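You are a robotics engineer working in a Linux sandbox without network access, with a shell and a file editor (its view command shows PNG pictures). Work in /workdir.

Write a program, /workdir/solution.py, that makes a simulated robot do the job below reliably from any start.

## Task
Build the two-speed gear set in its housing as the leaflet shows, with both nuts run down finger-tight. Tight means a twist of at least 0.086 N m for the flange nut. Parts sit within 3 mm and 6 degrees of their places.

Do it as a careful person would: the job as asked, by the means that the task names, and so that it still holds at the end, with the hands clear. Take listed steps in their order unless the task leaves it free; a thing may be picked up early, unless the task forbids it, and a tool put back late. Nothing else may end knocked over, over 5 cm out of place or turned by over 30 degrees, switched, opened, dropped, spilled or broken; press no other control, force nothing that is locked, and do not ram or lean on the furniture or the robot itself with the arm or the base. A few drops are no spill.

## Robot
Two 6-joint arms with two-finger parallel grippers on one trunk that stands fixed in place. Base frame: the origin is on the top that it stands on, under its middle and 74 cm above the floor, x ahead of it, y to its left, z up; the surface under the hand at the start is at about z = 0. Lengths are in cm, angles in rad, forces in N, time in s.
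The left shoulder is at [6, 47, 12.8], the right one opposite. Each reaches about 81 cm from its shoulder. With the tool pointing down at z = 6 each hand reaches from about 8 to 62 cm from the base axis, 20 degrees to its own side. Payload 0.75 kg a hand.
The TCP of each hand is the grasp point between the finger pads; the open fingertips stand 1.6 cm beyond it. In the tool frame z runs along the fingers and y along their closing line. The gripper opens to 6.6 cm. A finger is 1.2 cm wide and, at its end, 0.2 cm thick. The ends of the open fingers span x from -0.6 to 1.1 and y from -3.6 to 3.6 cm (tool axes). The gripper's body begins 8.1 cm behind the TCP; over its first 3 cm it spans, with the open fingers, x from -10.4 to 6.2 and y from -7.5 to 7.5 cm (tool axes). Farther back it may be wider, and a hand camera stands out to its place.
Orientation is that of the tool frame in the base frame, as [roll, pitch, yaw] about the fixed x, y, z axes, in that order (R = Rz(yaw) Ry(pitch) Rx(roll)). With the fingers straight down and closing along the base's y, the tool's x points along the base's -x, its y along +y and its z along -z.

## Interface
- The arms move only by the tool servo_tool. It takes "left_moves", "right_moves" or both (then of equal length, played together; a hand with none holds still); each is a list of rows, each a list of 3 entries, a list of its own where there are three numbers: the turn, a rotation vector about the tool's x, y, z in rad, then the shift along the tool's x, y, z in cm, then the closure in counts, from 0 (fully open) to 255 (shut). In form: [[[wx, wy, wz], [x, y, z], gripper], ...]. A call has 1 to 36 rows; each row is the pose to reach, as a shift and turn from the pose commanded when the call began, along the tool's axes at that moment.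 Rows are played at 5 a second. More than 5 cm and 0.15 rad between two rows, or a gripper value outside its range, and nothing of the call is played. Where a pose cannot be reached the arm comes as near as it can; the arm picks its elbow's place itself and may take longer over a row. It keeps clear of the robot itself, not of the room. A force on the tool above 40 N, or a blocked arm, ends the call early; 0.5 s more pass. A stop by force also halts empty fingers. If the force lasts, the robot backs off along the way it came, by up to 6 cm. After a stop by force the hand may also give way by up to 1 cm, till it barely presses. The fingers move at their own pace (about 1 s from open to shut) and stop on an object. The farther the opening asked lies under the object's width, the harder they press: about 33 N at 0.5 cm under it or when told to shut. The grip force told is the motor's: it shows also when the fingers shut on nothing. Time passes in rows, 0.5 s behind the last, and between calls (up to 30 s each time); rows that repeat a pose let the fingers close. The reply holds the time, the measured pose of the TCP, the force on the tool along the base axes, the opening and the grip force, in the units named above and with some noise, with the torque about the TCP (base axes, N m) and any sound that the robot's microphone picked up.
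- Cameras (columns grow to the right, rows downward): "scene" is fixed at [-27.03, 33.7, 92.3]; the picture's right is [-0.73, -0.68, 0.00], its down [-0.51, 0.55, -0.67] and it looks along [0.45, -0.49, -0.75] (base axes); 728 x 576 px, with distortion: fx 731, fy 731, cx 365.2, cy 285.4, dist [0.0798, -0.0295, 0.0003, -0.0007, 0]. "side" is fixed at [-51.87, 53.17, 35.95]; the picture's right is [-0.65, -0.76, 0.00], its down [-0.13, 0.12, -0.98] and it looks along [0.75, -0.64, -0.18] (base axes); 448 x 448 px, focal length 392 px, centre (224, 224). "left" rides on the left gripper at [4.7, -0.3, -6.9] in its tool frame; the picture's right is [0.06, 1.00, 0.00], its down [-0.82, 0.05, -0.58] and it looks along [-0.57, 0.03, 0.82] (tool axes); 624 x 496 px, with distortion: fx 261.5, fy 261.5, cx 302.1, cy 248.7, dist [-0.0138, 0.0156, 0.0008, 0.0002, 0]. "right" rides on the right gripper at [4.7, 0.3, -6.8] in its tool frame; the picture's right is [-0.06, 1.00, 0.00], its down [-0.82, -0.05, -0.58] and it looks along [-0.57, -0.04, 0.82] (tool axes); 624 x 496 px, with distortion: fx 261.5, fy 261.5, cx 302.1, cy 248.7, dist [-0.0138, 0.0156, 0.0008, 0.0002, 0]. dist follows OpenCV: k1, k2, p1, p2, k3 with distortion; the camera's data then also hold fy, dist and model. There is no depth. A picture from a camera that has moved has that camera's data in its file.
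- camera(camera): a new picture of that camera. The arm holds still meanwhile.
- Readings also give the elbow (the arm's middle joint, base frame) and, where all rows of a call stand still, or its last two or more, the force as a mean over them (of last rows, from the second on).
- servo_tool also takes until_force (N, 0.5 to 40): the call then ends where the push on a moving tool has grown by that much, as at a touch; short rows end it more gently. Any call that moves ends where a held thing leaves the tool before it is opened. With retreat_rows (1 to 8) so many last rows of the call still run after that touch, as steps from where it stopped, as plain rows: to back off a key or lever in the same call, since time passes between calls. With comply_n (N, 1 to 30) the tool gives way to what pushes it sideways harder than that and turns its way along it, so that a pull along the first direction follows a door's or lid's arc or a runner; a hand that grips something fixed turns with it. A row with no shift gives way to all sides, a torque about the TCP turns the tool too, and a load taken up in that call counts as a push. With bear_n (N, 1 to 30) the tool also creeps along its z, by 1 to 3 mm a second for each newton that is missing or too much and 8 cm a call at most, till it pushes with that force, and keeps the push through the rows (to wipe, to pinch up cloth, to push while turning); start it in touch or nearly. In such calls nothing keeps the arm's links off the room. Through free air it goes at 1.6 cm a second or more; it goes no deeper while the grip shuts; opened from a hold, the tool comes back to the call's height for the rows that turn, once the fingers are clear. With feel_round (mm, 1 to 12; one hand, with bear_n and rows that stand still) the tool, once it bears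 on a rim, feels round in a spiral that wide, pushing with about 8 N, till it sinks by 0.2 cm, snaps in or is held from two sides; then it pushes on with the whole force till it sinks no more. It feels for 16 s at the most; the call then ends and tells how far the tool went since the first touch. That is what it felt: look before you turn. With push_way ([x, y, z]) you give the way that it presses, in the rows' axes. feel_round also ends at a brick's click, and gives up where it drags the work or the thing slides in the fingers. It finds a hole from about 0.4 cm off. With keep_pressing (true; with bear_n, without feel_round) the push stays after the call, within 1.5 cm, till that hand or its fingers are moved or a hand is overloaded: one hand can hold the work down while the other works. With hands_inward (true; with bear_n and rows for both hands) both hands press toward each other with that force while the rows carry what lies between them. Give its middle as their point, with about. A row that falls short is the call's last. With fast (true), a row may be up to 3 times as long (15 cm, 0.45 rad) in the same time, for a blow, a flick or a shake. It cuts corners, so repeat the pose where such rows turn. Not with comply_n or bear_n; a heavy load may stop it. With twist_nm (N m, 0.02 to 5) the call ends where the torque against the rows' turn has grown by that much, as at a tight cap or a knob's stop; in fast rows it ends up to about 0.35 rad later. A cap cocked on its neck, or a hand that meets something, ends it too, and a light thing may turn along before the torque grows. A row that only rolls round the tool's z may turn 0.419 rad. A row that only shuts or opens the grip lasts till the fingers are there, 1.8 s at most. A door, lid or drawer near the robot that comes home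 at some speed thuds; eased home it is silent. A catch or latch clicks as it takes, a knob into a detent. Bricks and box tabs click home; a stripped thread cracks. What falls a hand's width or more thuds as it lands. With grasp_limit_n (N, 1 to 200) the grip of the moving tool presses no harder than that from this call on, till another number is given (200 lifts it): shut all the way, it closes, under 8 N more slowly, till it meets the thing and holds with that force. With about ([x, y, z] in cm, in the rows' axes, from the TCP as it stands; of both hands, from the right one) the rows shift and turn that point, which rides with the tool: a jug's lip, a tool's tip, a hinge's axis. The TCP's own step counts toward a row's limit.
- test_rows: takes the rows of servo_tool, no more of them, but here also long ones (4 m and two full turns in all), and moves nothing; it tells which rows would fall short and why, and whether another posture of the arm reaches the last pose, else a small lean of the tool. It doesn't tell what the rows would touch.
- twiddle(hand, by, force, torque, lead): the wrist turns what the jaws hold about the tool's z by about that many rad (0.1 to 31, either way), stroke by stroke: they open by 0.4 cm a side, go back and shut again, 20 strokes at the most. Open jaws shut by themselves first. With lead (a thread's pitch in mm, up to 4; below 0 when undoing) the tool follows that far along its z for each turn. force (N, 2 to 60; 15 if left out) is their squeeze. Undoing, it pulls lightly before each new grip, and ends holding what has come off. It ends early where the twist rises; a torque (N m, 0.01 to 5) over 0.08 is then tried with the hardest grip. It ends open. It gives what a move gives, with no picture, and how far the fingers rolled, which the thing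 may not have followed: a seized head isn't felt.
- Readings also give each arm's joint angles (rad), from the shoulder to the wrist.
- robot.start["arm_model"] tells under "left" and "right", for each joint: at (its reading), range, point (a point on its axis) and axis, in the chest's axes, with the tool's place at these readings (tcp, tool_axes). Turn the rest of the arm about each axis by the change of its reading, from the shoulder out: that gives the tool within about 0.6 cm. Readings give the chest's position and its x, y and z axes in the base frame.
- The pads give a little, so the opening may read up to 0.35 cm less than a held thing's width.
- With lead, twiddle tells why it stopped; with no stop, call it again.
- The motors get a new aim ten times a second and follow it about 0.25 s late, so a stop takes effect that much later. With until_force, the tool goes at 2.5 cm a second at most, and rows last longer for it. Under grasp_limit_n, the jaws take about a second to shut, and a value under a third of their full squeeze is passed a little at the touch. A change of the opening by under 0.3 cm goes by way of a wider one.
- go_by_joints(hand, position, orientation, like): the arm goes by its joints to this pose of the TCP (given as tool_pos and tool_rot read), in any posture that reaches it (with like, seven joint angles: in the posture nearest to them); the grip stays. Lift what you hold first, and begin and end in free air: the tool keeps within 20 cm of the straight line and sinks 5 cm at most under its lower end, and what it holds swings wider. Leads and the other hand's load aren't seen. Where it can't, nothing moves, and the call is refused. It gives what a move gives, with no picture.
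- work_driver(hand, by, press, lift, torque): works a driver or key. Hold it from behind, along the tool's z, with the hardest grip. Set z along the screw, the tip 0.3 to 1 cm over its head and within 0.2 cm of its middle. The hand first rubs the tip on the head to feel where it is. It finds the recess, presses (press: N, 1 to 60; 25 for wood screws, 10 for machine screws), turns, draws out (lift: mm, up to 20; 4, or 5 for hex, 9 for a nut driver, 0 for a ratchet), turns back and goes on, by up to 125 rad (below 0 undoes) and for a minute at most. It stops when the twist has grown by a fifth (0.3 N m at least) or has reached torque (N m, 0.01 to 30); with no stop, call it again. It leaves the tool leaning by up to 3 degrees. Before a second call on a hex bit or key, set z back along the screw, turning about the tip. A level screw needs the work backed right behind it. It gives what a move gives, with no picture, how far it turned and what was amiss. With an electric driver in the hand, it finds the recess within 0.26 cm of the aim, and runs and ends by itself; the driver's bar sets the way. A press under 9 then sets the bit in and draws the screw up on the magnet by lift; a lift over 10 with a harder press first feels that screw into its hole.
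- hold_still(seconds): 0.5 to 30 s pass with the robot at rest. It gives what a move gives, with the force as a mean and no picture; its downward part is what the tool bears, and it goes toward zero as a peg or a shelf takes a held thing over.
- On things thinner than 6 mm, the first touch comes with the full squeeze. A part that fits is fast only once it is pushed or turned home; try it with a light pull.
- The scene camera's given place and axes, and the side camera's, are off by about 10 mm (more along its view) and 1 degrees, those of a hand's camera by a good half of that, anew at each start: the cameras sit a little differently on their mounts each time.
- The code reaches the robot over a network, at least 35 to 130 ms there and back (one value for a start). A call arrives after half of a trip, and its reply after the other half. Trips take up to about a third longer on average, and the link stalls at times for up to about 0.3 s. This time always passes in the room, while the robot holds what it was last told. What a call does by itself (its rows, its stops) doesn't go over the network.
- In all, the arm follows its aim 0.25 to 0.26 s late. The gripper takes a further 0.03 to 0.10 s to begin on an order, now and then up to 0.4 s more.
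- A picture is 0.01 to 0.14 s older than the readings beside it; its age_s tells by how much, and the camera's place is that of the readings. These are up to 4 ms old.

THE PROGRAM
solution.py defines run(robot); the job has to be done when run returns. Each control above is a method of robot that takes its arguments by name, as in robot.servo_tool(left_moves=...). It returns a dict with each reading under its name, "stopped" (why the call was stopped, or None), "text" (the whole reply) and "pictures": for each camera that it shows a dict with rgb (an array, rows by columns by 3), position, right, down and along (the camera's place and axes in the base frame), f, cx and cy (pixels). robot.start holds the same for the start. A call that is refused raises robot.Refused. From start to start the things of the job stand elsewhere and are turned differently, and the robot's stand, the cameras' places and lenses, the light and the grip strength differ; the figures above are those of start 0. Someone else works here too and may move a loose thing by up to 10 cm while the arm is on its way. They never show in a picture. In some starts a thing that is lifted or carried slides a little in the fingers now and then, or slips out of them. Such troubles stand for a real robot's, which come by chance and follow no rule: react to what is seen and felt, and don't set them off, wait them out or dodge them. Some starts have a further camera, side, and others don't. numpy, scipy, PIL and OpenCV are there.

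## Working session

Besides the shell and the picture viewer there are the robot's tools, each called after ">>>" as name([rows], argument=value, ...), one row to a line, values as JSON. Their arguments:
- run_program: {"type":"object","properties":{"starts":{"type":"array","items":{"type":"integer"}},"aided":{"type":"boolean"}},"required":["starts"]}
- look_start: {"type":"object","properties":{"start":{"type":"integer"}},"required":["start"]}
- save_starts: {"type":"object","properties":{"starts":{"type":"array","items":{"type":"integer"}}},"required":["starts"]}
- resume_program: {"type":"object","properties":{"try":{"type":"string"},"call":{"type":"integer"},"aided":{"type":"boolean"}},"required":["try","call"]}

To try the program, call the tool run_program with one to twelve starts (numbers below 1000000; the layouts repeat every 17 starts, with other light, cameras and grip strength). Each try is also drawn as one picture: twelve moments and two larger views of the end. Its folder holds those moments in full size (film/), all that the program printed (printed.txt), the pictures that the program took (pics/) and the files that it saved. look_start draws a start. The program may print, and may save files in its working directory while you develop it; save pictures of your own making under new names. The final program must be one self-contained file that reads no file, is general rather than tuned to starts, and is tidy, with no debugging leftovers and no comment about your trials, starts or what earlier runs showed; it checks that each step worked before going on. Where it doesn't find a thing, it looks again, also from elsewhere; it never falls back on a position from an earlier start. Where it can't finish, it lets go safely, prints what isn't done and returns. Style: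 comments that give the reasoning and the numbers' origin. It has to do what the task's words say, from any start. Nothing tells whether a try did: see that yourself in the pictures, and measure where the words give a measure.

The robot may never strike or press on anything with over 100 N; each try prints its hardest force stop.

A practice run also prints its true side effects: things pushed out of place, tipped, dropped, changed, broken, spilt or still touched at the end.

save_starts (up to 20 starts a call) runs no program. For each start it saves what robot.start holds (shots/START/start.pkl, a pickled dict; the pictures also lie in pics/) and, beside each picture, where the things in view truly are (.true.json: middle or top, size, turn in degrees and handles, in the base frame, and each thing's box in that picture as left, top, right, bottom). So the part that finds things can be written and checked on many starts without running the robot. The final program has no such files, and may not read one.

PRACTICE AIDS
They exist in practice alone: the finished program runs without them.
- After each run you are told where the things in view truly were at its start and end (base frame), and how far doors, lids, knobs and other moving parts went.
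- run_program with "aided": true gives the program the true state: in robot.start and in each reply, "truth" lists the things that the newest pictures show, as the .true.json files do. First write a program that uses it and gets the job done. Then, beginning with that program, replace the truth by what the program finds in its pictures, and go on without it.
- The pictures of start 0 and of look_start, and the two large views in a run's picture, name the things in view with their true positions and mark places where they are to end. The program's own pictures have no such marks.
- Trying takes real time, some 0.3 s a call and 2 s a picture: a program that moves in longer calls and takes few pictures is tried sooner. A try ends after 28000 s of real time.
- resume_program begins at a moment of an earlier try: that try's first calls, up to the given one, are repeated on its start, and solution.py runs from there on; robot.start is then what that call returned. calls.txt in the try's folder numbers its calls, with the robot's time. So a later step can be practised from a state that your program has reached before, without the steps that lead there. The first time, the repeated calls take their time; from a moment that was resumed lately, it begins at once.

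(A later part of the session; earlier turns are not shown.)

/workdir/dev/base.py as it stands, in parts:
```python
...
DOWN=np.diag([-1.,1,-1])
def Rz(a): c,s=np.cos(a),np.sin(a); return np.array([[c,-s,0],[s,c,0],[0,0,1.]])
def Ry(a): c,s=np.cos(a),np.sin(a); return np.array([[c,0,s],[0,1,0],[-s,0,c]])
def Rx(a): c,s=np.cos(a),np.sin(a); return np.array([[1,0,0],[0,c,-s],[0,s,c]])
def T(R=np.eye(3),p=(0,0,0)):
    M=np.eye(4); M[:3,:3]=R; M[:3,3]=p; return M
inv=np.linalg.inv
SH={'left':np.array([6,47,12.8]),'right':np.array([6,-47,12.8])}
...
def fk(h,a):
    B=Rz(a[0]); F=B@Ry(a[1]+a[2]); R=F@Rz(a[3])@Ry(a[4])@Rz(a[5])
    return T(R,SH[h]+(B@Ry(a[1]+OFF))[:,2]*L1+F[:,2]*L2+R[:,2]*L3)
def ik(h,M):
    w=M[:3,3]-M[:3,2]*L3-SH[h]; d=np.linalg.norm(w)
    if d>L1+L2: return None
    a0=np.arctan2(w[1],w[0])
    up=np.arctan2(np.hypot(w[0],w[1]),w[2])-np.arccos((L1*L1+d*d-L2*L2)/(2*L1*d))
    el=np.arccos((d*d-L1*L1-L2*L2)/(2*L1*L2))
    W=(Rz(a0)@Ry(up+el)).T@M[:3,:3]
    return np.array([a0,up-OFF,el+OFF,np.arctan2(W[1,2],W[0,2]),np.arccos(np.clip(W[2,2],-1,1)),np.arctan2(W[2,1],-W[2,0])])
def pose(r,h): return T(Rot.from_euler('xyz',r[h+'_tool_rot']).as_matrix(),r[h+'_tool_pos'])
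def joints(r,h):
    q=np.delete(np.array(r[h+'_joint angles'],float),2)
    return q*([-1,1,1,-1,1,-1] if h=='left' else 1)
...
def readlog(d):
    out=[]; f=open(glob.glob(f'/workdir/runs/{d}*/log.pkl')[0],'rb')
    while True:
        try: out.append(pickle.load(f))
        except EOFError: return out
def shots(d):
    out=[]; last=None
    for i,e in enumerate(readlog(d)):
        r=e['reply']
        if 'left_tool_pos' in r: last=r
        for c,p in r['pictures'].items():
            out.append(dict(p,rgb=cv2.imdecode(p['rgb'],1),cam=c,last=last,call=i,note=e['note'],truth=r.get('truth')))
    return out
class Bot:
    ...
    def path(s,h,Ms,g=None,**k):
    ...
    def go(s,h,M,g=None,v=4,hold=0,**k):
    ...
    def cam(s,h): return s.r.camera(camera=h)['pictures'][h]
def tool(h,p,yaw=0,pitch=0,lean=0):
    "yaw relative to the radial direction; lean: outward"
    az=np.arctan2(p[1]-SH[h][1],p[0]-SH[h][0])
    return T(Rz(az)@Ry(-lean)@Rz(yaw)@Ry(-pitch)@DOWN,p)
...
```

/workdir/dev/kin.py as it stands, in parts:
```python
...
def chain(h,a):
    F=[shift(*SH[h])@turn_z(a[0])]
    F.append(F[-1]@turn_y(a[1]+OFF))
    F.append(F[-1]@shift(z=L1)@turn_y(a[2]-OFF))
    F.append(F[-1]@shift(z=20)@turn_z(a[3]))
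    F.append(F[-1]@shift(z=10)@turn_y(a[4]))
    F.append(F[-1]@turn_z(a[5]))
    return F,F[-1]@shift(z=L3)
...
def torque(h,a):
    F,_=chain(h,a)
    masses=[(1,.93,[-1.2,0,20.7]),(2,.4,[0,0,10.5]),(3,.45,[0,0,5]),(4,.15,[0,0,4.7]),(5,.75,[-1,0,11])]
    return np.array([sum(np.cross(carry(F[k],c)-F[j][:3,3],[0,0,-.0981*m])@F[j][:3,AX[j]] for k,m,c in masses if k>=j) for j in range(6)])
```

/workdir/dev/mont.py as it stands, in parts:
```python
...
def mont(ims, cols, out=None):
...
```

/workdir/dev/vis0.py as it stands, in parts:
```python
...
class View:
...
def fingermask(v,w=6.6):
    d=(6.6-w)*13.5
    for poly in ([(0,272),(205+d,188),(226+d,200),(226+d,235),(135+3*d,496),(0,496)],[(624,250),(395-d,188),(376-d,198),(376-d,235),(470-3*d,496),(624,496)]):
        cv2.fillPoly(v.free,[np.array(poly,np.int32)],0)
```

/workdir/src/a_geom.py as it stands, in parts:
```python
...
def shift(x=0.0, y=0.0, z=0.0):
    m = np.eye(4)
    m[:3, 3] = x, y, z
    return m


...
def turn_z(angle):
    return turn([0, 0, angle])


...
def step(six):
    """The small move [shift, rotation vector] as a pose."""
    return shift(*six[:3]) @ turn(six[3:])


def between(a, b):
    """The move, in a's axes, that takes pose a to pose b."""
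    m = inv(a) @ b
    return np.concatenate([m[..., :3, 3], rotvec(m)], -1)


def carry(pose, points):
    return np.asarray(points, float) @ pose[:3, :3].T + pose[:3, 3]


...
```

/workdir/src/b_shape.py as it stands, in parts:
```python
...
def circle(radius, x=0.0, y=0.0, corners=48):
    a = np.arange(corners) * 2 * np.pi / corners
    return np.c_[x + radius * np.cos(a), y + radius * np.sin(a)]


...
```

```bash
cd /workdir; cat > solution.py <<'E'
import sys; sys.path.insert(0,'/workdir/dev')
from base import *
def run(robot):
    b=Bot(robot); h='left'
    M=b.cmd[h]; b.cmd[h]=T(DOWN,M[:3,3]+[0,0,.85])
    b.go(h,tool(h,[14,0+10,15],0)); 
    b.go(h,tool(h,[50,36,15],0))
    a0=ik(h,b.cmd[h])
    def show(tag,r):
        print(tag,r['time_s'],((ik(h,b.cmd[h])-a0)*1000).round(1),((ik(h,pose(r,h))-a0)*1000).round(1),((pose(r,h)-fk(h,a0))[:3,3]*10).round(1),r[h+'_force'])
    show('go',b.last)
    for t in (.5,.5,1,2,4,8): show('hold',b.r.hold_still(seconds=t))
    show('zero',b.path(h,[b.cmd[h]]))
    for k in list(range(1,12))+list(range(10,-12,-1))+[-11,-11,-11]:
        show('st',b.path(h,[fk(h,a0+k*.002*np.array([.6,1,-1,.6,.6,1]))]))
    for k in [0,0,0,20,20,20,0,0,0,-20,-20,-20]:
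        show('big',b.path(h,[fk(h,a0+k*.002*np.array([.6,1,-1,.6,.6,1]))]))
    rng=np.random.default_rng(0); a=a0.copy()
    for i in range(80):
        Ms=[]
        for j in range(rng.integers(1,4)):
            a=a0+(a-a0)*.7+rng.normal(size=6)*[.006,.012,.012,.006,.006,.01]; Ms.append(fk(h,a))
        b.path(h,Ms)
E
```

```text
(no output)
```

>>> run_program(starts=[6])

```text
start 6: the program ran to its end; ended at 145 s after 137 calls; force stops 0; side effects: none; picture: runs/005_start6/film.png
truly, at the start (base frame, cm): ball bearing middle [31.1, 15.7, 0.5], turned 142.0 degrees; ball bearing middle [22.0, -2.1, 0.5], turned 37.0 degrees; ball bearing middle [12.2, 18.7, 0.5], turned 13.0 degrees; ball bearing middle [46.6, 21.4, 0.5], turned 136.0 degrees; input shaft middle [41.0, 17.5, 5.0], turned -25.0 degrees; output shaft middle [41.0, 12.5, 5.0], turned -12.0 degrees; small drive gear middle [18.0, 26.1, 0.7], turned 154.0 degrees; large driven gear middle [28.2, -28.4, 0.7], turned 163.0 degrees; large drive gear middle [21.1, -16.0, 0.7], turned 119.0 degrees; small driven gear middle [26.9, 7.3, 0.7], turned -54.0 degrees; spacer sleeve middle [42.5, -12.5, 1.0], turned -127.0 degrees; grooved shift collar middle [48.7, -17.3, 1.0], turned -81.0 degrees; shift fork middle [12.3, -26.6, 1.2], turned -59.0 degrees; shift rail middle [41.0, 7.5, 3.8], turned 92.0 degrees; bearing plate middle [30.3, -44.3, 0.5], turned -98.0 degrees; flange nut middle [13.0, 10.3, 0.5], turned -125.0 degrees
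truly, at the end (base frame, cm): ball bearing middle [31.1, 15.7, 0.5], turned 142.0 degrees; ball bearing middle [22.0, -2.1, 0.5], turned 37.0 degrees; ball bearing middle [12.2, 18.7, 0.5], turned 13.0 degrees; ball bearing middle [46.6, 21.4, 0.5], turned 136.0 degrees; input shaft middle [41.0, 17.5, 5.0], turned -25.0 degrees; output shaft middle [41.0, 12.5, 5.0], turned -12.0 degrees; small drive gear middle [18.0, 26.1, 0.7], turned 154.0 degrees; large driven gear middle [28.2, -28.4, 0.7], turned 163.0 degrees; large drive gear middle [21.1, -16.0, 0.7], turned 119.0 degrees; small driven gear middle [26.9, 7.3, 0.7], turned -54.0 degrees; spacer sleeve middle [42.5, -12.5, 1.0], turned -127.0 degrees; grooved shift collar middle [48.7, -17.3, 1.0], turned -81.0 degrees; shift fork middle [12.3, -26.6, 1.2], turned -59.0 degrees; shift rail middle [41.0, 7.5, 3.8], turned 92.0 degrees; bearing plate middle [30.3, -44.3, 0.5], turned -98.0 degrees; flange nut middle [13.0, 10.3, 0.5], turned -125.0 degrees
5  24.9  -5.6 -14.4   2.4] [ -3.3  -0.8 -16.6] [8.0, -0.7, -0.3]
st 48.4 [ -7.2 -12.   12.   -7.2  -7.2 -12. ] [ -1.1  18.   28.   -5.9 -19.   -6.6] [ -3.2  -0.9 -16.4] [10.7, -1.4, 1.2]
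st 49.2 [ -8.4 -14.   14.   -8.4  -8.4 -14. ] [ -2.4  15.1  31.2  -5.9 -19.3  -7.9] [ -4.1  -1.3 -16. ] [10.5, -1.5, 0.4]
st 50.0 [ -9.6 -16.   16.   -9.6  -9.6 -16. ] [ -2.4  15.   30.9  -5.9 -19.   -7.9] [ -4.1  -1.3 -15.9] [7.5, -0.9, 0.7]
st 50.8 [-10.8 -18.   18.  -10.8 -10.8 -18. ] [ -5.9  12.4  32.5  -6.  -21.  -11.3] [ -4.5  -2.8 -15.2] [8.3, -1.6, -0.4]
st 51.6 [-12. -20.  20. -12. -12. -20.] [ -9.3  12.   32.8  -6.  -20.9 -14.7] [ -5.   -4.3 -15.1] [9.1, -1.4, 0.3]
st 52.4 [-13.2 -22.   22.  -13.2 -13.2 -22. ] [ -9.8   4.9  41.7 -13.1 -27.8 -15. ] [ -6.3  -5.6 -14.5] [7.0, -2.3, -0.8]
st 53.2 [-13.2 -22.   22.  -13.2 -13.2 -22. ] [ -9.6   4.5  41.9 -14.1 -25.7 -14.7] [ -6.8  -5.6 -14.4] [5.3, -1.3, -1.3]
st 53.9 [-13.2 -22.   22.  -13.2 -13.2 -22. ] [ -9.6   4.5  41.7 -14.1 -25.4 -14.7] [ -6.8  -5.6 -14.3] [5.4, -1.4, -0.8]
st 54.7 [-13.2 -22.   22.  -13.2 -13.2 -22. ] [ -9.8   4.4  41.1 -14.1 -24.7 -13.9] [ -6.8  -5.7 -14.1] [5.8, -1.3, -1.7]
big 55.5 [ 0.  0.  0.  0. -0.  0.] [ -8.2   3.9  32.   -3.7 -16.9  -5. ] [ -5.4  -3.2 -11.2] [-8.1, 1.3, -2.0]
big 56.3 [ 0.  0.  0.  0. -0.  0.] [ -7.9   4.4  31.1  -3.7 -16.6  -4.7] [ -5.2  -3.1 -11.2] [-8.2, 2.0, -1.2]
big 57.1 [ 0.  0.  0.  0. -0.  0.] [ -7.6   4.6  30.5  -3.7 -16.1  -4.4] [ -5.1  -3.  -11.1] [-8.5, 2.0, -1.7]
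big 57.9 [ 24.  40. -40.  24.  24.  40.] [18.2 44.8 -3.8 19.4  1.3 35.2] [  4.   11.5 -19.2] [-8.0, 2.1, -1.5]
big 58.7 [ 24.  40. -40.  24.  24.  40.] [18.6 47.6 -7.5 19.5  4.2 36.6] [  4.4  11.6 -19.4] [-8.0, 1.8, -1.2]
big 59.5 [ 24.  40. -40.  24.  24.  40.] [18.6 48.  -8.  19.5  4.4 36.6] [  4.5  11.6 -19.4] [-8.4, 1.7, -2.7]
big 60.3 [ 0.  0.  0.  0. -0.  0.] [  0.9  34.4  10.8   3.9 -10.2   6. ] [  0.1   1.2 -18.8] [9.5, -2.1, 0.6]
big 61.0 [ 0.  0.  0.  0. -0.  0.] [  0.2  34.1  11.7   3.8 -10.8   5.2] [ -0.1   0.9 -18.9] [10.1, -2.2, 1.3]
big 61.8 [ 0.  0.  0.  0. -0.  0.] [  0.1  32.3  14.1   3.9 -13.4   6.2] [ -0.2   0.9 -18.8] [9.8, -1.0, 0.3]
big 62.6 [-24. -40.  40. -24. -24. -40.] [-21.8  -9.3  50.8 -18.2 -31.1 -32.1] [ -9.7 -11.3 -10.8] [9.7, -1.9, 1.2]
big 63.4 [-24. -40.  40. -24. -24. -40.] [-22.  -10.4  53.5 -18.2 -32.7 -32.3] [-10.1 -11.3 -11.1] [9.9, -2.6, 1.0]
big 64.2 [-24. -40.  40. -24. -24. -40.] [-22.1 -10.8  54.  -18.2 -32.9 -32.4] [-10.2 -11.3 -11.1] [8.1, -2.1, 1.5]
```

```bash
cd /workdir; cat runs/005*/printed.txt | sed 's/  */ /g'
```

```text
go 5.7 [0. 0. 0. 0. 0. 0.] [-1.1 9.6 17.3 -0.4 1.1 6.6] [-4.3 0.5 -9.4] [-7.3, 1.6, -1.5]
hold 6.8 [0. 0. 0. 0. 0. 0.] [-1.1 11.2 14.5 0.8 0.4 7.4] [-3.4 0.5 -9.3] [-8.6, 0.8, -1.9]
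hold 7.9 [0. 0. 0. 0. 0. 0.] [-1. 11.8 13.4 0.8 0.7 7.5] [-3.2 0.5 -9.3] [-8.4, 1.5, -2.2]
hold 9.5 [0. 0. 0. 0. 0. 0.] [-0.9 12.5 12.2 0.8 1.4 7.6] [-3. 0.5 -9.2] [-6.1, 2.8, -0.1]
hold 12.0 [0. 0. 0. 0. 0. 0.] [-1. 13.1 10.5 0.8 2.4 7.5] [-2.8 0.4 -9. ] [-7.1, 1.2, -1.0]
hold 16.6 [0. 0. 0. 0. 0. 0.] [-0.8 13.7 9.2 0.8 2.1 6.7] [-2.4 0.4 -8.9] [-4.9, 1.0, -0.3]
hold 25.2 [0. 0. 0. 0. 0. 0.] [-0.5 15.2 7.6 0.8 2.2 6. ] [-2. 0.4 -9.1] [-3.7, 0.7, 1.0]
zero 26.0 [0. 0. 0. 0. 0. 0.] [-0.5 15.2 7.6 0.8 2.2 6. ] [-2. 0.4 -9.1] [-3.4, 1.6, -0.1]
st 26.8 [ 1.2 2. -2. 1.2 1.2 2. ] [-0.3 15.1 8. 0.8 1.9 6.2] [-2. 0.5 -9.2] [-4.6, 1.1, 0.1]
st 27.6 [ 2.4 4. -4. 2.4 2.4 4. ] [ 0.2 16.4 7.2 -0.4 2.5 5.9] [-1.9 0.5 -9.5] [-6.1, 0.8, -1.7]
st 28.4 [ 3.6 6. -6. 3.6 3.6 6. ] [ 0.3 16.7 6.9 -0.4 2.4 6. ] [-1.8 0.5 -9.6] [-3.3, -0.1, -0.3]
st 29.1 [ 4.8 8. -8. 4.8 4.8 8. ] [ 3.4 14.9 9.8 -0.4 -0.6 8.1] [-1.6 1.9 -9.6] [-3.4, 0.5, 0.1]
st 29.9 [ 6. 10. -10. 6. 6. 10.] [ 5.5 15.9 8.5 1.8 -2.4 9.9] [-0.6 3.1 -9.7] [-2.1, -0.3, 1.0]
st 30.7 [ 7.2 12. -12. 7.2 7.2 12. ] [ 5.1 20.9 8.9 7.9 -1.9 8.6] [ -0.5 4.1 -12.1] [-7.8, 2.2, -1.8]
st 31.5 [ 8.4 14. -14. 8.4 8.4 14. ] [ 5.1 22.8 6.7 8. 0.4 8.6] [ -0.4 4.1 -12.3] [-6.3, 1.0, -1.9]
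st 32.3 [ 9.6 16. -16. 9.6 9.6 16. ] [ 6. 22.2 8. 7.2 -0.3 18.6] [ -0.5 4.4 -12.4] [-5.4, 1.3, -0.2]
st 33.1 [ 10.8 18. -18. 10.8 10.8 18. ] [ 9.4 23.6 6.9 7.3 0.4 21. ] [ 0. 5.9 -12.7] [-6.4, 0.7, -0.6]
st 33.9 [ 12. 20. -20. 12. 12. 20.] [11.3 25.9 6.4 7.4 0.5 22.9] [ 0.3 6.7 -13.6] [-6.3, 0.5, -1.4]
st 34.7 [ 13.2 22. -22. 13.2 13.2 22. ] [11.8 28.4 5.9 7.5 0.5 24.3] [ 0.5 6.9 -14.6] [-6.9, 1.1, -0.6]
st 35.5 [ 12. 20. -20. 12. 12. 20.] [11.8 28.7 5.4 7.6 0.7 24.4] [ 0.6 6.9 -14.6] [-5.8, 0.8, -0.2]
st 36.2 [ 10.8 18. -18. 10.8 10.8 18. ] [11.9 27.7 7. 7.5 -1.9 24.4] [ 0.7 6.9 -14.6] [-7.3, 2.0, -2.0]
st 37.0 [ 9.6 16. -16. 9.6 9.6 16. ] [12. 28.2 5.5 7.5 -0.9 24.6] [ 0.9 6.9 -14.4] [-5.0, 1.3, -1.4]
st 37.8 [ 8.4 14. -14. 8.4 8.4 14. ] [12. 28.2 5.5 7.5 -0.9 24.6] [ 0.9 6.9 -14.4] [-5.7, 1.2, -0.9]
st 38.6 [ 7.2 12. -12. 7.2 7.2 12. ] [11.8 28.7 4.8 7.5 -0.7 24.4] [ 1. 6.8 -14.4] [-2.4, 1.8, -0.8]
st 39.5 [ 6. 10. -10. 6. 6. 10.] [ 9.8 28.6 4.2 7.4 0. 20.4] [ 0.8 5.9 -14.2] [-0.4, 0.7, 0.3]
st 40.3 [ 4.8 8. -8. 4.8 4.8 8. ] [10. 27.8 9.5 4. -7.3 12.1] [ 0.8 5.3 -15.4] [6.9, -0.8, 2.5]
st 41.1 [ 3.6 6. -6. 3.6 3.6 6. ] [ 9.8 27.8 11.2 4. -7. 11.8] [ 0.3 5.3 -15.9] [8.4, -1.8, 1.3]
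st 42.1 [ 2.4 4. -4. 2.4 2.4 4. ] [10. 27.9 16.2 4.1 -9.1 12. ] [ -0.5 5.6 -17.4] [7.9, -1.0, 0.7]
st 42.9 [ 1.2 2. -2. 1.2 1.2 2. ] [ 6.5 28.6 15.5 4. -9.1 8.5] [ -0.7 4. -17.5] [5.1, -0.7, -0.4]
st 43.7 [ 0. 0. 0. 0. -0. 0.] [ 5.1 27.9 15.6 3.9 -8.5 7.1] [ -1. 3.4 -17.2] [5.2, -0.8, -1.0]
st 44.5 [-1.2 -2. 2. -1.2 -1.2 -2. ] [ 3.1 27.2 16.9 3.9 -9.1 7.2] [ -1.4 2.6 -17.3] [5.5, -0.8, -0.5]
st 45.3 [-2.4 -4. 4. -2.4 -2.4 -4. ] [ 1. 27.7 16.1 3.8 -8.9 5. ] [ -1.5 1.6 -17.3] [5.3, -0.6, -0.8]
st 46.1 [-3.6 -6. 6. -3.6 -3.6 -6. ] [ 1.4 26.5 16.9 -7.5 -10.4 5.1] [ -1.9 -0.4 -17. ] [9.7, -2.8, 0.4]
st 46.9 [-4.8 -8. 8. -4.8 -4.8 -8. ] [ 0.2 21.2 24.2 -5.6 -14.3 3.6] [ -3. -0.3 -16.7] [10.2, -1.6, 1.0]
st 47.6 [ -6. -10. 10. -6. -6. -10.] [ -1. 20.5 24.9 -5.6 -14.4 2.4] [ -3.3 -0.8 -16.6] [8.0, -0.7, -0.3]
st 48.4 [ -7.2 -12. 12. -7.2 -7.2 -12. ] [ -1.1 18. 28. -5.9 -19. -6.6] [ -3.2 -0.9 -16.4] [10.7, -1.4, 1.2]
st 49.2 [ -8.4 -14. 14. -8.4 -8.4 -14. ] [ -2.4 15.1 31.2 -5.9 -19.3 -7.9] [ -4.1 -1.3 -16. ] [10.5, -1.5, 0.4]
st 50.0 [ -9.6 -16. 16. -9.6 -9.6 -16. ] [ -2.4 15. 30.9 -5.9 -19. -7.9] [ -4.1 -1.3 -15.9] [7.5, -0.9, 0.7]
st 50.8 [-10.8 -18. 18. -10.8 -10.8 -18. ] [ -5.9 12.4 32.5 -6. -21. -11.3] [ -4.5 -2.8 -15.2] [8.3, -1.6, -0.4]
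st 51.6 [-12. -20. 20. -12. -12. -20.] [ -9.3 12. 32.8 -6. -20.9 -14.7] [ -5. -4.3 -15.1] [9.1, -1.4, 0.3]
st 52.4 [-13.2 -22. 22. -13.2 -13.2 -22. ] [ -9.8 4.9 41.7 -13.1 -27.8 -15. ] [ -6.3 -5.6 -14.5] [7.0, -2.3, -0.8]
st 53.2 [-13.2 -22. 22. -13.2 -13.2 -22. ] [ -9.6 4.5 41.9 -14.1 -25.7 -14.7] [ -6.8 -5.6 -14.4] [5.3, -1.3, -1.3]
st 53.9 [-13.2 -22. 22. -13.2 -13.2 -22. ] [ -9.6 4.5 41.7 -14.1 -25.4 -14.7] [ -6.8 -5.6 -14.3] [5.4, -1.4, -0.8]
st 54.7 [-13.2 -22. 22. -13.2 -13.2 -22. ] [ -9.8 4.4 41.1 -14.1 -24.7 -13.9] [ -6.8 -5.7 -14.1] [5.8, -1.3, -1.7]
big 55.5 [ 0. 0. 0. 0. -0. 0.] [ -8.2 3.9 32. -3.7 -16.9 -5. ] [ -5.4 -3.2 -11.2] [-8.1, 1.3, -2.0]
big 56.3 [ 0. 0. 0. 0. -0. 0.] [ -7.9 4.4 31.1 -3.7 -16.6 -4.7] [ -5.2 -3.1 -11.2] [-8.2, 2.0, -1.2]
big 57.1 [ 0. 0. 0. 0. -0. 0.] [ -7.6 4.6 30.5 -3.7 -16.1 -4.4] [ -5.1 -3. -11.1] [-8.5, 2.0, -1.7]
big 57.9 [ 24. 40. -40. 24. 24. 40.] [18.2 44.8 -3.8 19.4 1.3 35.2] [ 4. 11.5 -19.2] [-8.0, 2.1, -1.5]
big 58.7 [ 24. 40. -40. 24. 24. 40.] [18.6 47.6 -7.5 19.5 4.2 36.6] [ 4.4 11.6 -19.4] [-8.0, 1.8, -1.2]
big 59.5 [ 24. 40. -40. 24. 24. 40.] [18.6 48. -8. 19.5 4.4 36.6] [ 4.5 11.6 -19.4] [-8.4, 1.7, -2.7]
big 60.3 [ 0. 0. 0. 0. -0. 0.] [ 0.9 34.4 10.8 3.9 -10.2 6. ] [ 0.1 1.2 -18.8] [9.5, -2.1, 0.6]
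big 61.0 [ 0. 0. 0. 0. -0. 0.] [ 0.2 34.1 11.7 3.8 -10.8 5.2] [ -0.1 0.9 -18.9] [10.1, -2.2, 1.3]
big 61.8 [ 0. 0. 0. 0. -0. 0.] [ 0.1 32.3 14.1 3.9 -13.4 6.2] [ -0.2 0.9 -18.8] [9.8, -1.0, 0.3]
big 62.6 [-24. -40. 40. -24. -24. -40.] [-21.8 -9.3 50.8 -18.2 -31.1 -32.1] [ -9.7 -11.3 -10.8] [9.7, -1.9, 1.2]
big 63.4 [-24. -40. 40. -24. -24. -40.] [-22. -10.4 53.5 -18.2 -32.7 -32.3] [-10.1 -11.3 -11.1] [9.9, -2.6, 1.0]
big 64.2 [-24. -40. 40. -24. -24. -40.] [-22.1 -10.8 54. -18.2 -32.9 -32.4] [-10.2 -11.3 -11.1] [8.1, -2.1, 1.5]
```

```bash
cd /workdir; cat > solution.py <<'E'
import sys; sys.path.insert(0,'/workdir/dev')
from base import *
def run(robot):
    b=Bot(robot); h='left'
    r=b.r.go_by_joints(hand=h,position=[52,47,20],orientation=[np.pi,0,np.pi])
    print(r['text'][-300:],r['left_tool_pos'])
    M0=b.cmd[h]=T(DOWN,[52,47,20])
    for tag,d in (('y',T(p=[0,.025,0])),('yaw',T(Rz(.001))),('roll',T(Rx(.001))),('x',T(p=[.04,0,0])),('z',T(p=[0,0,.04]))):
        b.r.note['what']=tag
        b.path(h,[b.cmd[h]@np.linalg.matrix_power(d,20)]*3)
        for k in range(36): b.path(h,[b.cmd[h]@d])
E
```

```text
(no output)
```

>>> run_program(starts=[6])

```text
start 6: the program ran to its end; ended at 150 s after 186 calls; force stops 0; side effects: none; picture: runs/006_start6/film.png
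truly, at the start (base frame, cm): ball bearing middle [31.1, 15.7, 0.5], turned 142.0 degrees; ball bearing middle [22.0, -2.1, 0.5], turned 37.0 degrees; ball bearing middle [12.2, 18.7, 0.5], turned 13.0 degrees; ball bearing middle [46.6, 21.4, 0.5], turned 136.0 degrees; input shaft middle [41.0, 17.5, 5.0], turned -25.0 degrees; output shaft middle [41.0, 12.5, 5.0], turned -12.0 degrees; small drive gear middle [18.0, 26.1, 0.7], turned 154.0 degrees; large driven gear middle [28.2, -28.4, 0.7], turned 163.0 degrees; large drive gear middle [21.1, -16.0, 0.7], turned 119.0 degrees; small driven gear middle [26.9, 7.3, 0.7], turned -54.0 degrees; spacer sleeve middle [42.5, -12.5, 1.0], turned -127.0 degrees; grooved shift collar middle [48.7, -17.3, 1.0], turned -81.0 degrees; shift fork middle [12.3, -26.6, 1.2], turned -59.0 degrees; shift rail middle [41.0, 7.5, 3.8], turned 92.0 degrees; bearing plate middle [30.3, -44.3, 0.5], turned -98.0 degrees; flange nut middle [13.0, 10.3, 0.5], turned -125.0 degrees
truly, at the end (base frame, cm): ball bearing middle [31.1, 15.7, 0.5], turned 142.0 degrees; ball bearing middle [22.0, -2.1, 0.5], turned 37.0 degrees; ball bearing middle [12.2, 18.7, 0.5], turned 13.0 degrees; ball bearing middle [46.6, 21.4, 0.5], turned 136.0 degrees; input shaft middle [41.0, 17.5, 5.0], turned -25.0 degrees; output shaft middle [41.0, 12.5, 5.0], turned -12.0 degrees; small drive gear middle [18.0, 26.1, 0.7], turned 154.0 degrees; large driven gear middle [28.2, -28.4, 0.7], turned 163.0 degrees; large drive gear middle [21.1, -16.0, 0.7], turned 119.0 degrees; small driven gear middle [26.9, 7.3, 0.7], turned -54.0 degrees; spacer sleeve middle [42.5, -12.5, 1.0], turned -127.0 degrees; grooved shift collar middle [48.7, -17.3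, 1.0], turned -81.0 degrees; shift fork middle [12.3, -26.6, 1.2], turned -59.0 degrees; shift rail middle [41.0, 7.5, 3.8], turned 92.0 degrees; bearing plate middle [30.3, -44.3, 0.5], turned -98.0 degrees; flange nut middle [13.0, 10.3, 0.5], turned -125.0 degrees
.8, -7.2, -4.7]
right_wrist_torque: [0.11, -0.01, 0.0]
right_grip_width: 6.6
right_grip_force: 0.0
right_joint angles: [1.101, 0.684, 0.0, 0.426, -0.002, 2.046, 1.091]
right_elbow: [16.68, -26.0, 32.3]
chest position: [-0.0, -0.0, 12.8]
chest axes: [[1.0, 0.0, 0.0], [0.0, 1.0, 0.0], [0.0, 0.0, 1.0]] [51.68, 47.01, 19.17]
```

```bash
cd /workdir; cat > t.py <<'E'
import sys; sys.path.insert(0,'/workdir/dev')
from base import *
np.set_printoptions(linewidth=400)
L=readlog('006'); h='left'; M0=T(DOWN,[52,47,20])
f=lambda a:' '.join(f'{x:.1f}' for x in a)
for tag,i,js in (('y',1,[0]),('yaw',5,[5]),('roll',3,[0,3]),('x',0,[1,2,4]),('z',2,[1,2,4])):
    E=[e for e in L if e['note'].get('what')==tag]
    six=lambda M:np.r_[(inv(M0)@M)[:3,3]*10,Rot.from_matrix((inv(M0)@M)[:3,:3]).as_rotvec()*1000]
    C=np.array([six(e['note']['cmd']) for e in E]); X=np.array([six(pose(e['reply'],h)) for e in E]); Q=np.array([joints(e['reply'],h) for e in E])*1000
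    print(tag,C[0,i],C[-1,i]); print(f(X[:,i]))
    for j in js: print(' j',j,f(Q[:,j]-Q[0,j]).replace('.0',''))
E
python3 t.py
```

```text
y 5.0 13.999999999999488
2.8 2.9 2.9 3.0 3.0 4.0 4.1 4.2 4.2 5.5 5.5 5.6 5.7 5.7 5.8 5.8 5.9 6.0 6.0 6.0 6.1 7.3 7.4 7.4 7.5 7.6 7.8 7.9 7.9 9.3 9.3 10.5 10.6 10.6 10.7 10.7 10.8
 j 0 0 0 0 0 0 2 2 3 3 5 5 5 5 7 7 7 7 7 7 7 7 10 10 10 10 10 10 10 10 14 14 16 16 17 17 17 17
yaw 20.000000000000004 56.0
15.6 15.6 15.6 17.6 17.6 24.6 24.6 24.6 24.6 24.6 24.6 29.6 29.6 29.6 29.6 30.6 30.6 30.6 30.6 36.6 38.6 38.6 38.6 38.6 41.6 41.6 41.6 43.6 43.6 50.6 50.6 50.6 48.6 50.6 50.6 50.6 50.6
 j 5 0 0 0 0 0 7 7 7 9 9 9 12 12 12 12 14 14 14 14 21 23 23 23 23 26 26 26 28 28 33 35 35 35 35 35 35 35
roll 19.994772990453015 55.9853630386177
21.7 21.7 21.7 21.8 21.8 21.8 21.8 21.8 21.8 21.8 21.8 33.9 33.8 33.8 33.8 33.8 33.8 33.8 33.8 33.8 33.8 33.8 39.0 40.9 40.9 40.9 40.9 44.9 44.9 47.9 47.9 49.8 49.8 49.8 49.8 49.8 59.0
 j 0 0 0 0 0 0 0 0 0 0 2 2 5 5 5 5 5 5 5 5 5 5 5 5 5 5 5 5 5 9 9 9 9 9 9 11 11 18
 j 3 0 0 0 0 0 -2 -2 -2 -2 -2 -2 -12 -14 -14 -14 -14 -14 -14 -14 -14 -14 -14 -18 -19 -19 -19 -19 -25 -25 -28 -28 -28 -28 -28 -28 -28 -39
x 7.987459277822708 22.3648859779032
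7.7 8.0 8.0 8.1 8.1 8.2 8.8 8.9 9.0 10.6 10.9 11.0 11.9 12.0 12.4 12.5 13.6 13.8 14.5 14.6 14.7 15.3 15.6 15.8 15.9 16.7 17.4 17.4 18.1 18.1 18.2 18.9 19.7 20.3 20.7 21.3 21.4
 j 1 0 -2 -2 -2 -2 -2 -5 -7 -9 -12 -14 -14 -16 -17 -19 -19 -23 -23 -26 -26 -26 -30 -31 -31 -33 -35 -37 -37 -40 -40 -40 -44 -47 -49 -51 -52 -52
 j 2 0 0 0 0 0 0 3 3 3 8 12 12 19 19 21 21 28 29 35 35 35 36 38 38 40 42 47 47 52 52 52 56 59 64 66 70 70
 j 4 0 2 2 2 2 2 2 2 2 2 0 0 -2 -2 -2 -2 -5 -7 -9 -9 -9 -9 -9 -9 -9 -9 -10 -10 -12 -12 -12 -14 -14 -19 -19 -19 -19
z 7.987459277822673 22.364885977903164
22.1 22.5 22.4 22.4 22.4 23.2 23.2 23.1 23.1 23.4 23.7 23.6 23.6 23.6 24.8 24.9 24.9 24.9 24.9 24.9 25.0 25.0 25.2 25.3 26.0 26.7 27.7 27.8 29.0 29.1 29.2 29.3 29.3 29.4 29.5 29.9 30.4
 j 1 0 0 0 0 0 -2 -2 -2 -2 -2 -2 -2 -2 -2 -2 -2 -2 -2 -2 -2 -2 -2 -2 -4 -2 -4 -4 -4 -4 -4 -4 -4 -4 -4 -4 -4 -4
 j 2 0 2 2 4 4 6 6 6 6 7 7 9 9 9 13 14 14 14 14 14 14 14 14 16 18 20 23 25 28 28 30 30 30 30 30 32 34
 j 4 0 -4 -4 -4 -4 -6 -4 -4 -4 -6 -6 -7 -7 -9 -14 -14 -14 -14 -14 -14 -16 -16 -20 -20 -21 -23 -25 -27 -30 -30 -30 -30 -30 -30 -35 -35 -35
```

```bash
cd /workdir; cat > solution.py <<'E'
import sys; sys.path.insert(0,'/workdir/dev')
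from base import *
def run(robot):
    b=Bot(robot); h='left'
    r=b.r.go_by_joints(hand=h,position=[54,47,12],orientation=[np.pi,0,np.pi])
    M0=b.cmd[h]=T(DOWN,[54,47,12]); a0=ik(h,M0)
    o=np.array([.012,.03,-.03,.015,.015,.025])
    for tag,seq in (('A1',[1,1,0]),('A3',[1,1,.6,.3,0]),('A6',[1,1,.6,.4,.25,.15,.07,0]),('B',[1,-.8,.65,-.5,.4,-.3,.2,-.1,0]),('C',[.7,.7,-.55,-.55,.4,.4,-.3,-.3,.2,.2,0])):
        b.r.note['what']=tag
        for k in range(30):
            a=a0+k*.0004*np.sign(o)
            b.path(h,[fk(h,a+o*s) for s in seq])
E
```

```text
(no output)
```

>>> run_program(starts=[6])

```text
start 6: the program ran to its end; ended at 307 s after 151 calls; force stops 0; side effects: none; picture: runs/007_start6/film.png
truly, at the start (base frame, cm): ball bearing middle [31.1, 15.7, 0.5], turned 142.0 degrees; ball bearing middle [22.0, -2.1, 0.5], turned 37.0 degrees; ball bearing middle [12.2, 18.7, 0.5], turned 13.0 degrees; ball bearing middle [46.6, 21.4, 0.5], turned 136.0 degrees; input shaft middle [41.0, 17.5, 5.0], turned -25.0 degrees; output shaft middle [41.0, 12.5, 5.0], turned -12.0 degrees; small drive gear middle [18.0, 26.1, 0.7], turned 154.0 degrees; large driven gear middle [28.2, -28.4, 0.7], turned 163.0 degrees; large drive gear middle [21.1, -16.0, 0.7], turned 119.0 degrees; small driven gear middle [26.9, 7.3, 0.7], turned -54.0 degrees; spacer sleeve middle [42.5, -12.5, 1.0], turned -127.0 degrees; grooved shift collar middle [48.7, -17.3, 1.0], turned -81.0 degrees; shift fork middle [12.3, -26.6, 1.2], turned -59.0 degrees; shift rail middle [41.0, 7.5, 3.8], turned 92.0 degrees; bearing plate middle [30.3, -44.3, 0.5], turned -98.0 degrees; flange nut middle [13.0, 10.3, 0.5], turned -125.0 degrees
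truly, at the end (base frame, cm): ball bearing middle [31.1, 15.7, 0.5], turned 142.0 degrees; ball bearing middle [22.0, -2.1, 0.5], turned 37.0 degrees; ball bearing middle [12.2, 18.7, 0.5], turned 13.0 degrees; ball bearing middle [46.6, 21.4, 0.5], turned 136.0 degrees; input shaft middle [41.0, 17.5, 5.0], turned -25.0 degrees; output shaft middle [41.0, 12.5, 5.0], turned -12.0 degrees; small drive gear middle [18.0, 26.1, 0.7], turned 154.0 degrees; large driven gear middle [28.2, -28.4, 0.7], turned 163.0 degrees; large drive gear middle [21.1, -16.0, 0.7], turned 119.0 degrees; small driven gear middle [26.9, 7.3, 0.7], turned -54.0 degrees; spacer sleeve middle [42.5, -12.5, 1.0], turned -127.0 degrees; grooved shift collar middle [48.7, -17.3, 1.0], turned -81.0 degrees; shift fork middle [12.3, -26.6, 1.2], turned -59.0 degrees; shift rail middle [41.0, 7.5, 3.8], turned 92.0 degrees; bearing plate middle [30.3, -44.3, 0.5], turned -98.0 degrees; flange nut middle [13.0, 10.3, 0.5], turned -125.0 degrees
```

```bash
cd /workdir; cat > t.py <<'E'
import sys; sys.path.insert(0,'/workdir/dev')
from base import *
np.set_printoptions(linewidth=400)
L=readlog('007'); h='left'
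f=lambda a:' '.join(f'{x:.1f}' for x in a)
for tag in 'A1 A3 A6 B C'.split():
    E=[e for e in L if e['note'].get('what')==tag]
    C=np.array([ik(h,e['note']['cmd']) for e in E])*1000; Q=np.array([ik(h,pose(e['reply'],h)) for e in E])*1000
    X=np.array([(pose(e['reply'],h)-e['note']['cmd'])[:3,3]*10 for e in E])
    print(tag,(Q-C).mean(0).round(1),(Q-C).std(0).round(1),X.mean(0).round(2),X.std(0).round(2),(np.diff(X,axis=0).std(0)/1.41).round(2))
    if tag in('A3',):
        for j in (0,1,3,5): print(' j',j,f(Q[:,j]-C[0,j]))
E
python3 t.py
```

```text
A1 [ 6.4 30.8  6.   2.7 -0.5  5.2] [1.6 2.4 5.1 1.4 4.2 2.6] [ -2.02   3.6  -16.48] [0.73 0.67 1.22] [0.68 0.58 1.18]
A3 [ 8.2 30.8 11.1  0.9 -6.4  6.9] [1.7 2.2 4.3 1.8 3.6 2.1] [ -2.18   4.07 -17.97] [0.52 0.59 0.68] [0.51 0.55 0.61]
 j 0 5.0 4.9 8.2 6.6 7.6 10.4 13.4 11.7 10.2 10.2 14.2 10.0 12.5 13.2 14.3 14.6 15.2 15.2 18.1 17.4 16.7 17.9 17.0 17.0 18.3 19.5 18.0 20.7 19.9 21.5
 j 1 36.8 34.0 33.1 29.5 33.3 32.1 31.2 35.3 32.4 33.6 37.5 36.9 35.4 33.6 35.2 38.5 36.9 37.4 36.2 39.0 40.5 36.1 41.3 43.3 40.4 39.4 39.9 38.5 37.5 41.7
 j 3 3.7 5.9 2.0 3.9 6.0 4.2 2.1 2.2 6.2 6.1 7.3 7.2 6.2 5.2 4.3 7.3 6.3 7.2 7.3 7.5 6.3 7.5 9.4 9.4 9.5 8.6 9.6 9.7 11.6 11.7
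 j 5 0.7 5.4 9.4 5.3 7.1 13.3 11.4 12.9 10.7 10.8 12.3 10.4 12.0 11.8 15.2 12.7 13.5 12.3 13.2 17.7 12.0 16.0 13.8 14.8 15.0 18.4 16.9 19.6 17.3 18.0
A6 [ 10.4  27.7  18.7  -0.4 -12.6   7. ] [1.2 2.2 4.  2.6 3.  2. ] [ -2.89   4.87 -18.72] [0.63 0.63 0.74] [0.55 0.61 0.78]
B [  9.8  16.   30.5  -4.3 -19.5   3.5] [1.9 2.4 3.3 1.5 3.2 2.2] [ -4.32   3.81 -16.55] [0.82 0.96 0.94] [0.76 0.65 0.9 ]
C [ 10.8   9.8  36.7  -3.8 -23.5   2.8] [2.1 2.7 4.3 1.7 3.4 2.4] [ -5.01   4.34 -15.41] [0.74 1.   1.19] [0.68 0.85 1.15]
```

```bash
cd /workdir; cat > dev/cal0.py <<'E'
from base import *; from kin import *
par,D=pickle.load(open('/workdir/dev/ba1.pkl','rb'))
Hw=shift(31,0,.31)@turn_z(-np.pi/2)
CAL={}
for g in dict.fromkeys(d[0] for d in D):
    h='left' if 'left' in g else 'right'; E=[d for d in D if d[0]==g]
    X=inv(pose(E[0][1],h))@E[0][3]; X=X@step(np.mean([between(X,inv(pose(d[1],h))@d[3]) for d in E],0))
    A=np.array([ik(h,d[3]@inv(X)) for d in E]); tau=np.array([torque(h,a) for a in A])
    C=[Hw@inv(d[4]) for d in E]
    def cams(x): return [chain(h,a+x[:6]+x[6:12]*t)[1]@X@step(x[12:18]) for a,t in zip(A,tau)]
    Z=shift(z=15)
    def res(x): return np.array([between(m@Z,c@Z) for m,c in zip(cams(x),C)])
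    def f(x): return np.r_[(res(x)/[.05,.05,.05,.003,.003,.003]).ravel(),x[:6]/.05,x[6:12]/.02,x[12:15]/.4,x[15:18]/.01]
    x=least_squares(f,np.zeros(18),loss='soft_l1').x
    CAL[g]=(X,x); print(g,x,np.median(abs(res(x)),0))
    if 'start5' in g: print(X)
def calviews(run):
    V=[]
    for s in shots(run):
        v=View(s); v.s=s; h=s['cam']; v.group=run+h
        if h in SH:
            X,x=CAL[v.group]; a=ik(h,v.pose@inv(X)); v.X=X@step(x[12:]); v.pose=chain(h,a+x[:6]+x[6:12]*torque(h,a))[1]@v.X
            fingermask(v,s['last'][h+'_grip_width'])
        V.append(v)
    return V
def rect(v,M,w,h,k=100,grid=.5):
    X,Y=np.meshgrid(np.arange(-w*k/2,w*k/2+1)/k,-np.arange(-h*k/2,h*k/2+1)/k)
    im=cv2.remap(v.rgb[...,::-1],v.px(carry(inv(v.pose)@M,np.dstack([X,Y,X*0]))).astype('f4'),None,cv2.INTER_CUBIC)
    for x in np.arange(-20,20,grid):
        for y in np.arange(-20,20,grid):
            cv2.circle(im,(int(round((x+w/2)*k)),int(round((h/2-y)*k))),2 if x%1==0 and y%1==0 else 1,(0,0,255) if x==0 or y==0 else (0,200,0),-1)
    return im
E
cat > t.py <<'E'
import sys; sys.path.insert(0,'/workdir/dev')
from cal0 import *; from mont import mont
V=calviews('004_start5')
P=lambda x,y,z,a:shift(x,y,z)@turn_z(np.radians(a))
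ims=[rect(V[28],P(31.9,29.6,1.35,50),6,6,80),rect(V[68],P(31.2,-18.7,1.35,-22),6,6,80),rect(V[59],P(12.8,-6.6,1.35,169),6,6,80),rect(V[25],P(13.1,26.2,1,0),4,4,120),rect(V[62],P(20.5,-35.1,.4,36),8,8,60),rect(V[72],P(44.8,-10.1,1,-4),4,4,120)]
a=mont(ims,3)
b=mont([rect(V[i],P(54.6,-24.9,1,121),20,8,72) for i in (73,)],1)
cv2.imwrite('v/a.png',np.vstack([a[:,:1441],b]))
E
python3 t.py
```

```text
004_start5left [-0.015 -0.016 -0.005  0.011 -0.021  0.053 -0.     0.001  0.001  0.013 -0.002  0.001  0.284 -0.336  0.865 -0.003  0.006  0.005] [0.035 0.022 0.024 0.001 0.001 0.001]
[[ 0.06  -0.817 -0.574  4.717]
 [ 0.998  0.049  0.034 -0.286]
 [ 0.    -0.575  0.818 -6.802]
 [ 0.     0.     0.     1.   ]]
004_start5right [-0.01  -0.02   0.029  0.036 -0.012  0.073  0.     0.001 -0.004  0.005  0.009  0.001  0.084 -0.066 -0.656 -0.007  0.005  0.006] [0.006 0.014 0.024 0.001 0.002 0.001]
[[-0.06  -0.817 -0.574  4.696]
 [ 0.998 -0.049 -0.035  0.266]
 [-0.    -0.575  0.818 -6.813]
 [ 0.     0.     0.     1.   ]]
004_start22left [-0.014 -0.019 -0.     0.012 -0.021  0.051 -0.     0.001 -0.     0.015  0.001 -0.    -0.701  0.434 -0.282 -0.001  0.006  0.009] [0.029 0.021 0.026 0.001 0.001 0.001]
004_start22right [-0.01  -0.021  0.03   0.034 -0.01   0.078  0.     0.001 -0.004  0.002  0.008  0.002 -0.141 -0.155  0.36  -0.    -0.002  0.001] [0.021 0.018 0.023 0.001 0.001 0.001]
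```

View /workdir/v/a.png

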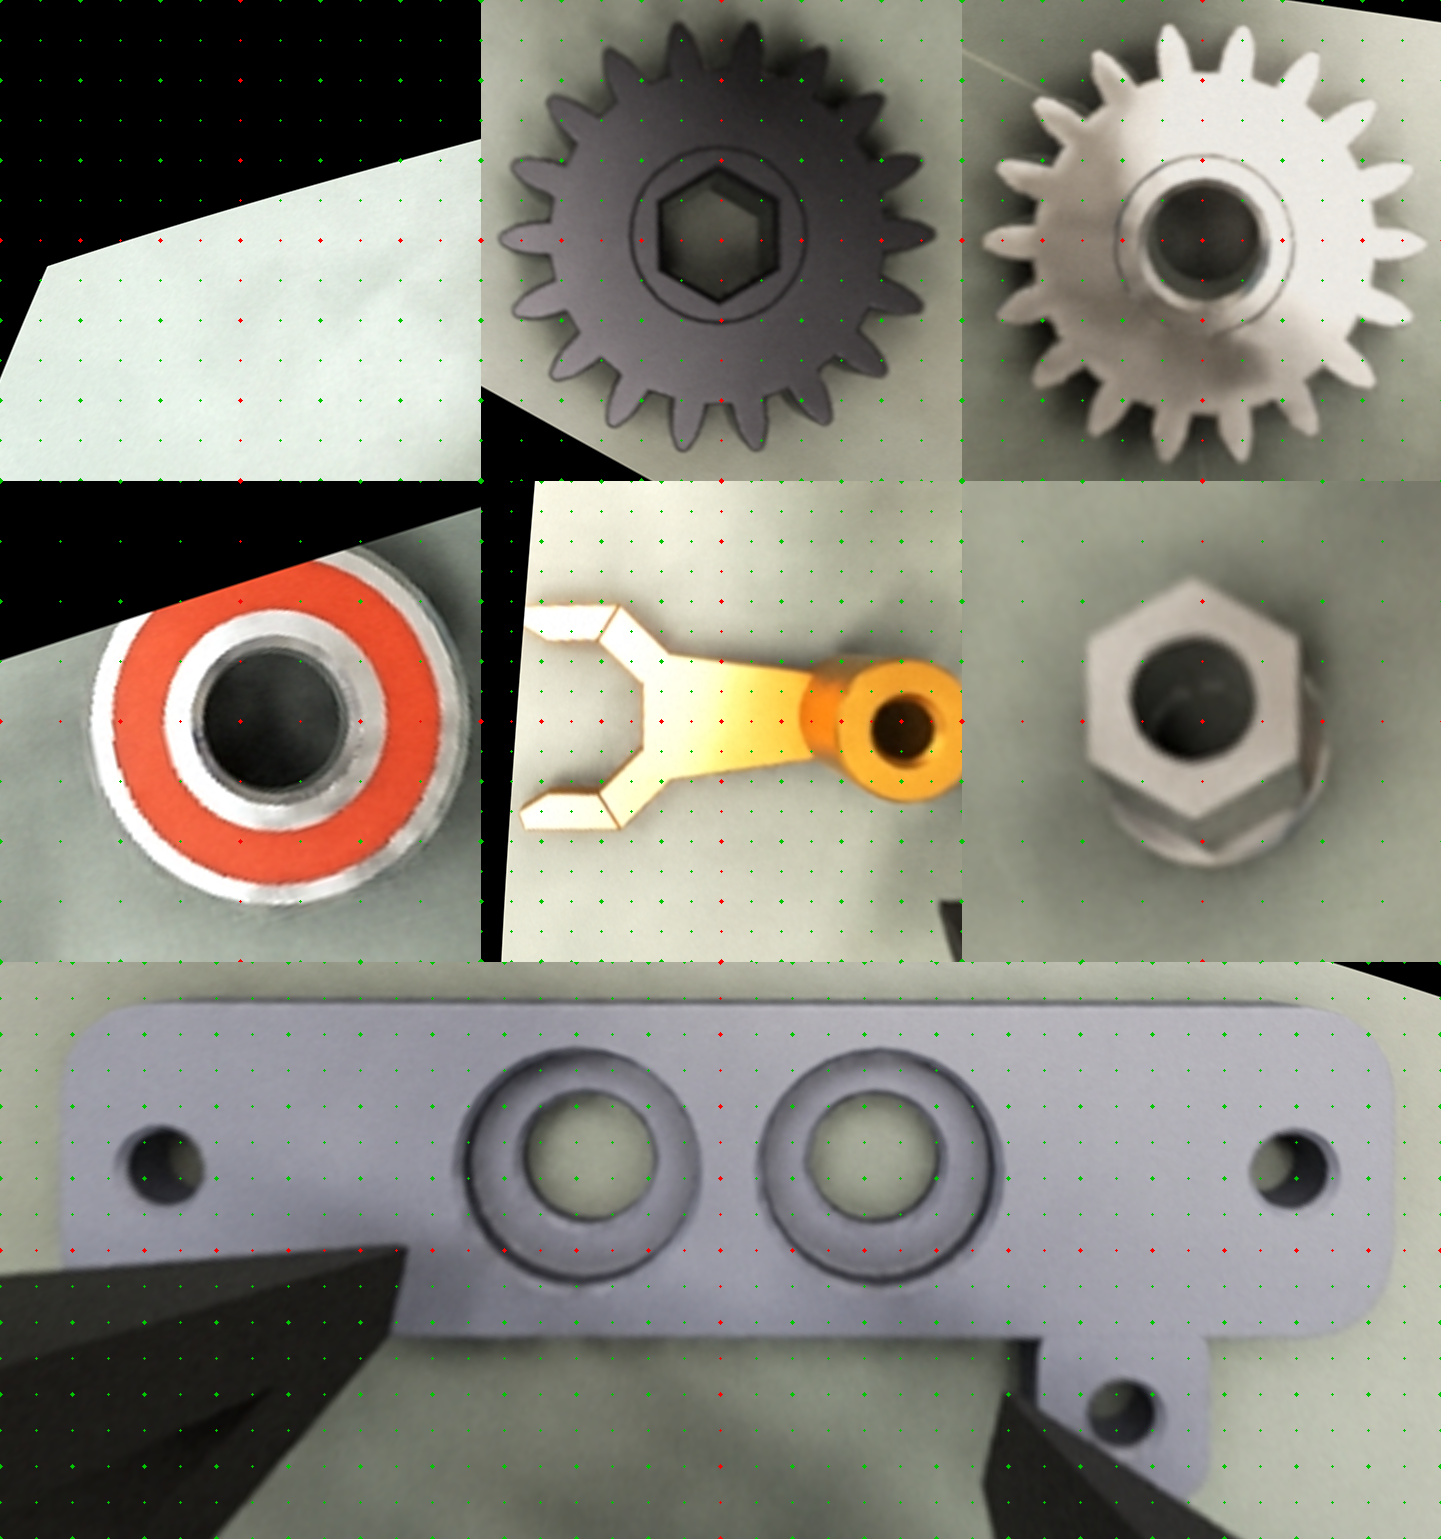

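```bash
cd /workdir; cat > solution.py <<'E'
import sys; sys.path.insert(0,'/workdir/dev')
from base import *
def run(robot):
    b=Bot(robot)
    for h in SH: b.cmd[h]=T(DOWN,b.cmd[h][:3,3]+[0,0,.85])
    home={h:tool(h,[30,SH[h][1],26]) for h in SH}
    for h in SH: b.go(h,home[h])
    def look(h,p,az,pitch,d,side=0,what=None):
        R=Rz(az)@Ry(-pitch)@DOWN
        M=T(R,p)@T(p=[side,0,-d])
        b.r.note['what']=what
        b.go(h,T(p=[0,0,8])@M); b.go(h,M); b.cam(h); b.go(h,T(p=[0,0,8])@M)
    h='left'
    for y in (27.5,22.5,17.5):
        look(h,[41,y,7],-.3,.5,8,0,'rack')
        look(h,[41,y,10],-.3,0,4,0,'rack')
        look(h,[41,y,10],-.3,0,4,-3.5,'rack')
    look(h,[31.9,29.6,2],-.3,0,4,-2,'sgear')
    look(h,[39,-.8,3],-1.2,0.2,5,0,'sleeve')
    b.go(h,tool(h,[27,12,20]))
    h='right'
    look(h,[20.5,-35.1,3],-.9,0.4,4,1,'fork')
    look(h,[29.4,-29,3],.6,0.5,4,1,'collar')
    look(h,[44.8,-10.1,3],.6,0.5,3,1,'nut')
    look(h,[44.4,-2.9,3.5],.9,0.2,3,-2,'sgear2')
    b.go(h,T(p=[0,0,4])@b.cmd[h])
    b.go(h,T(Rz(np.pi/2)@Ry(-np.pi/2+.3)@DOWN,[27,-8,29]))
    b.r.note['what']='grip'
    for a in (0,-45,-90,-180):
        b.go('left',T(Rz(np.radians(a))@DOWN,[27,12,20])); b.cam('right')
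    b.go('left',T(Rz(np.radians(-90))@DOWN,[27,12,20]),g=245); b.cam('right')
    b.go('left',T(Rz(np.radians(-90))@DOWN,[27,0,24]),g=120); b.cam('right')
    b.go('left',T(Rz(np.radians(-0))@DOWN,[27,2,24]),g=245); b.cam('right')
E
```

```text
(no output)
```

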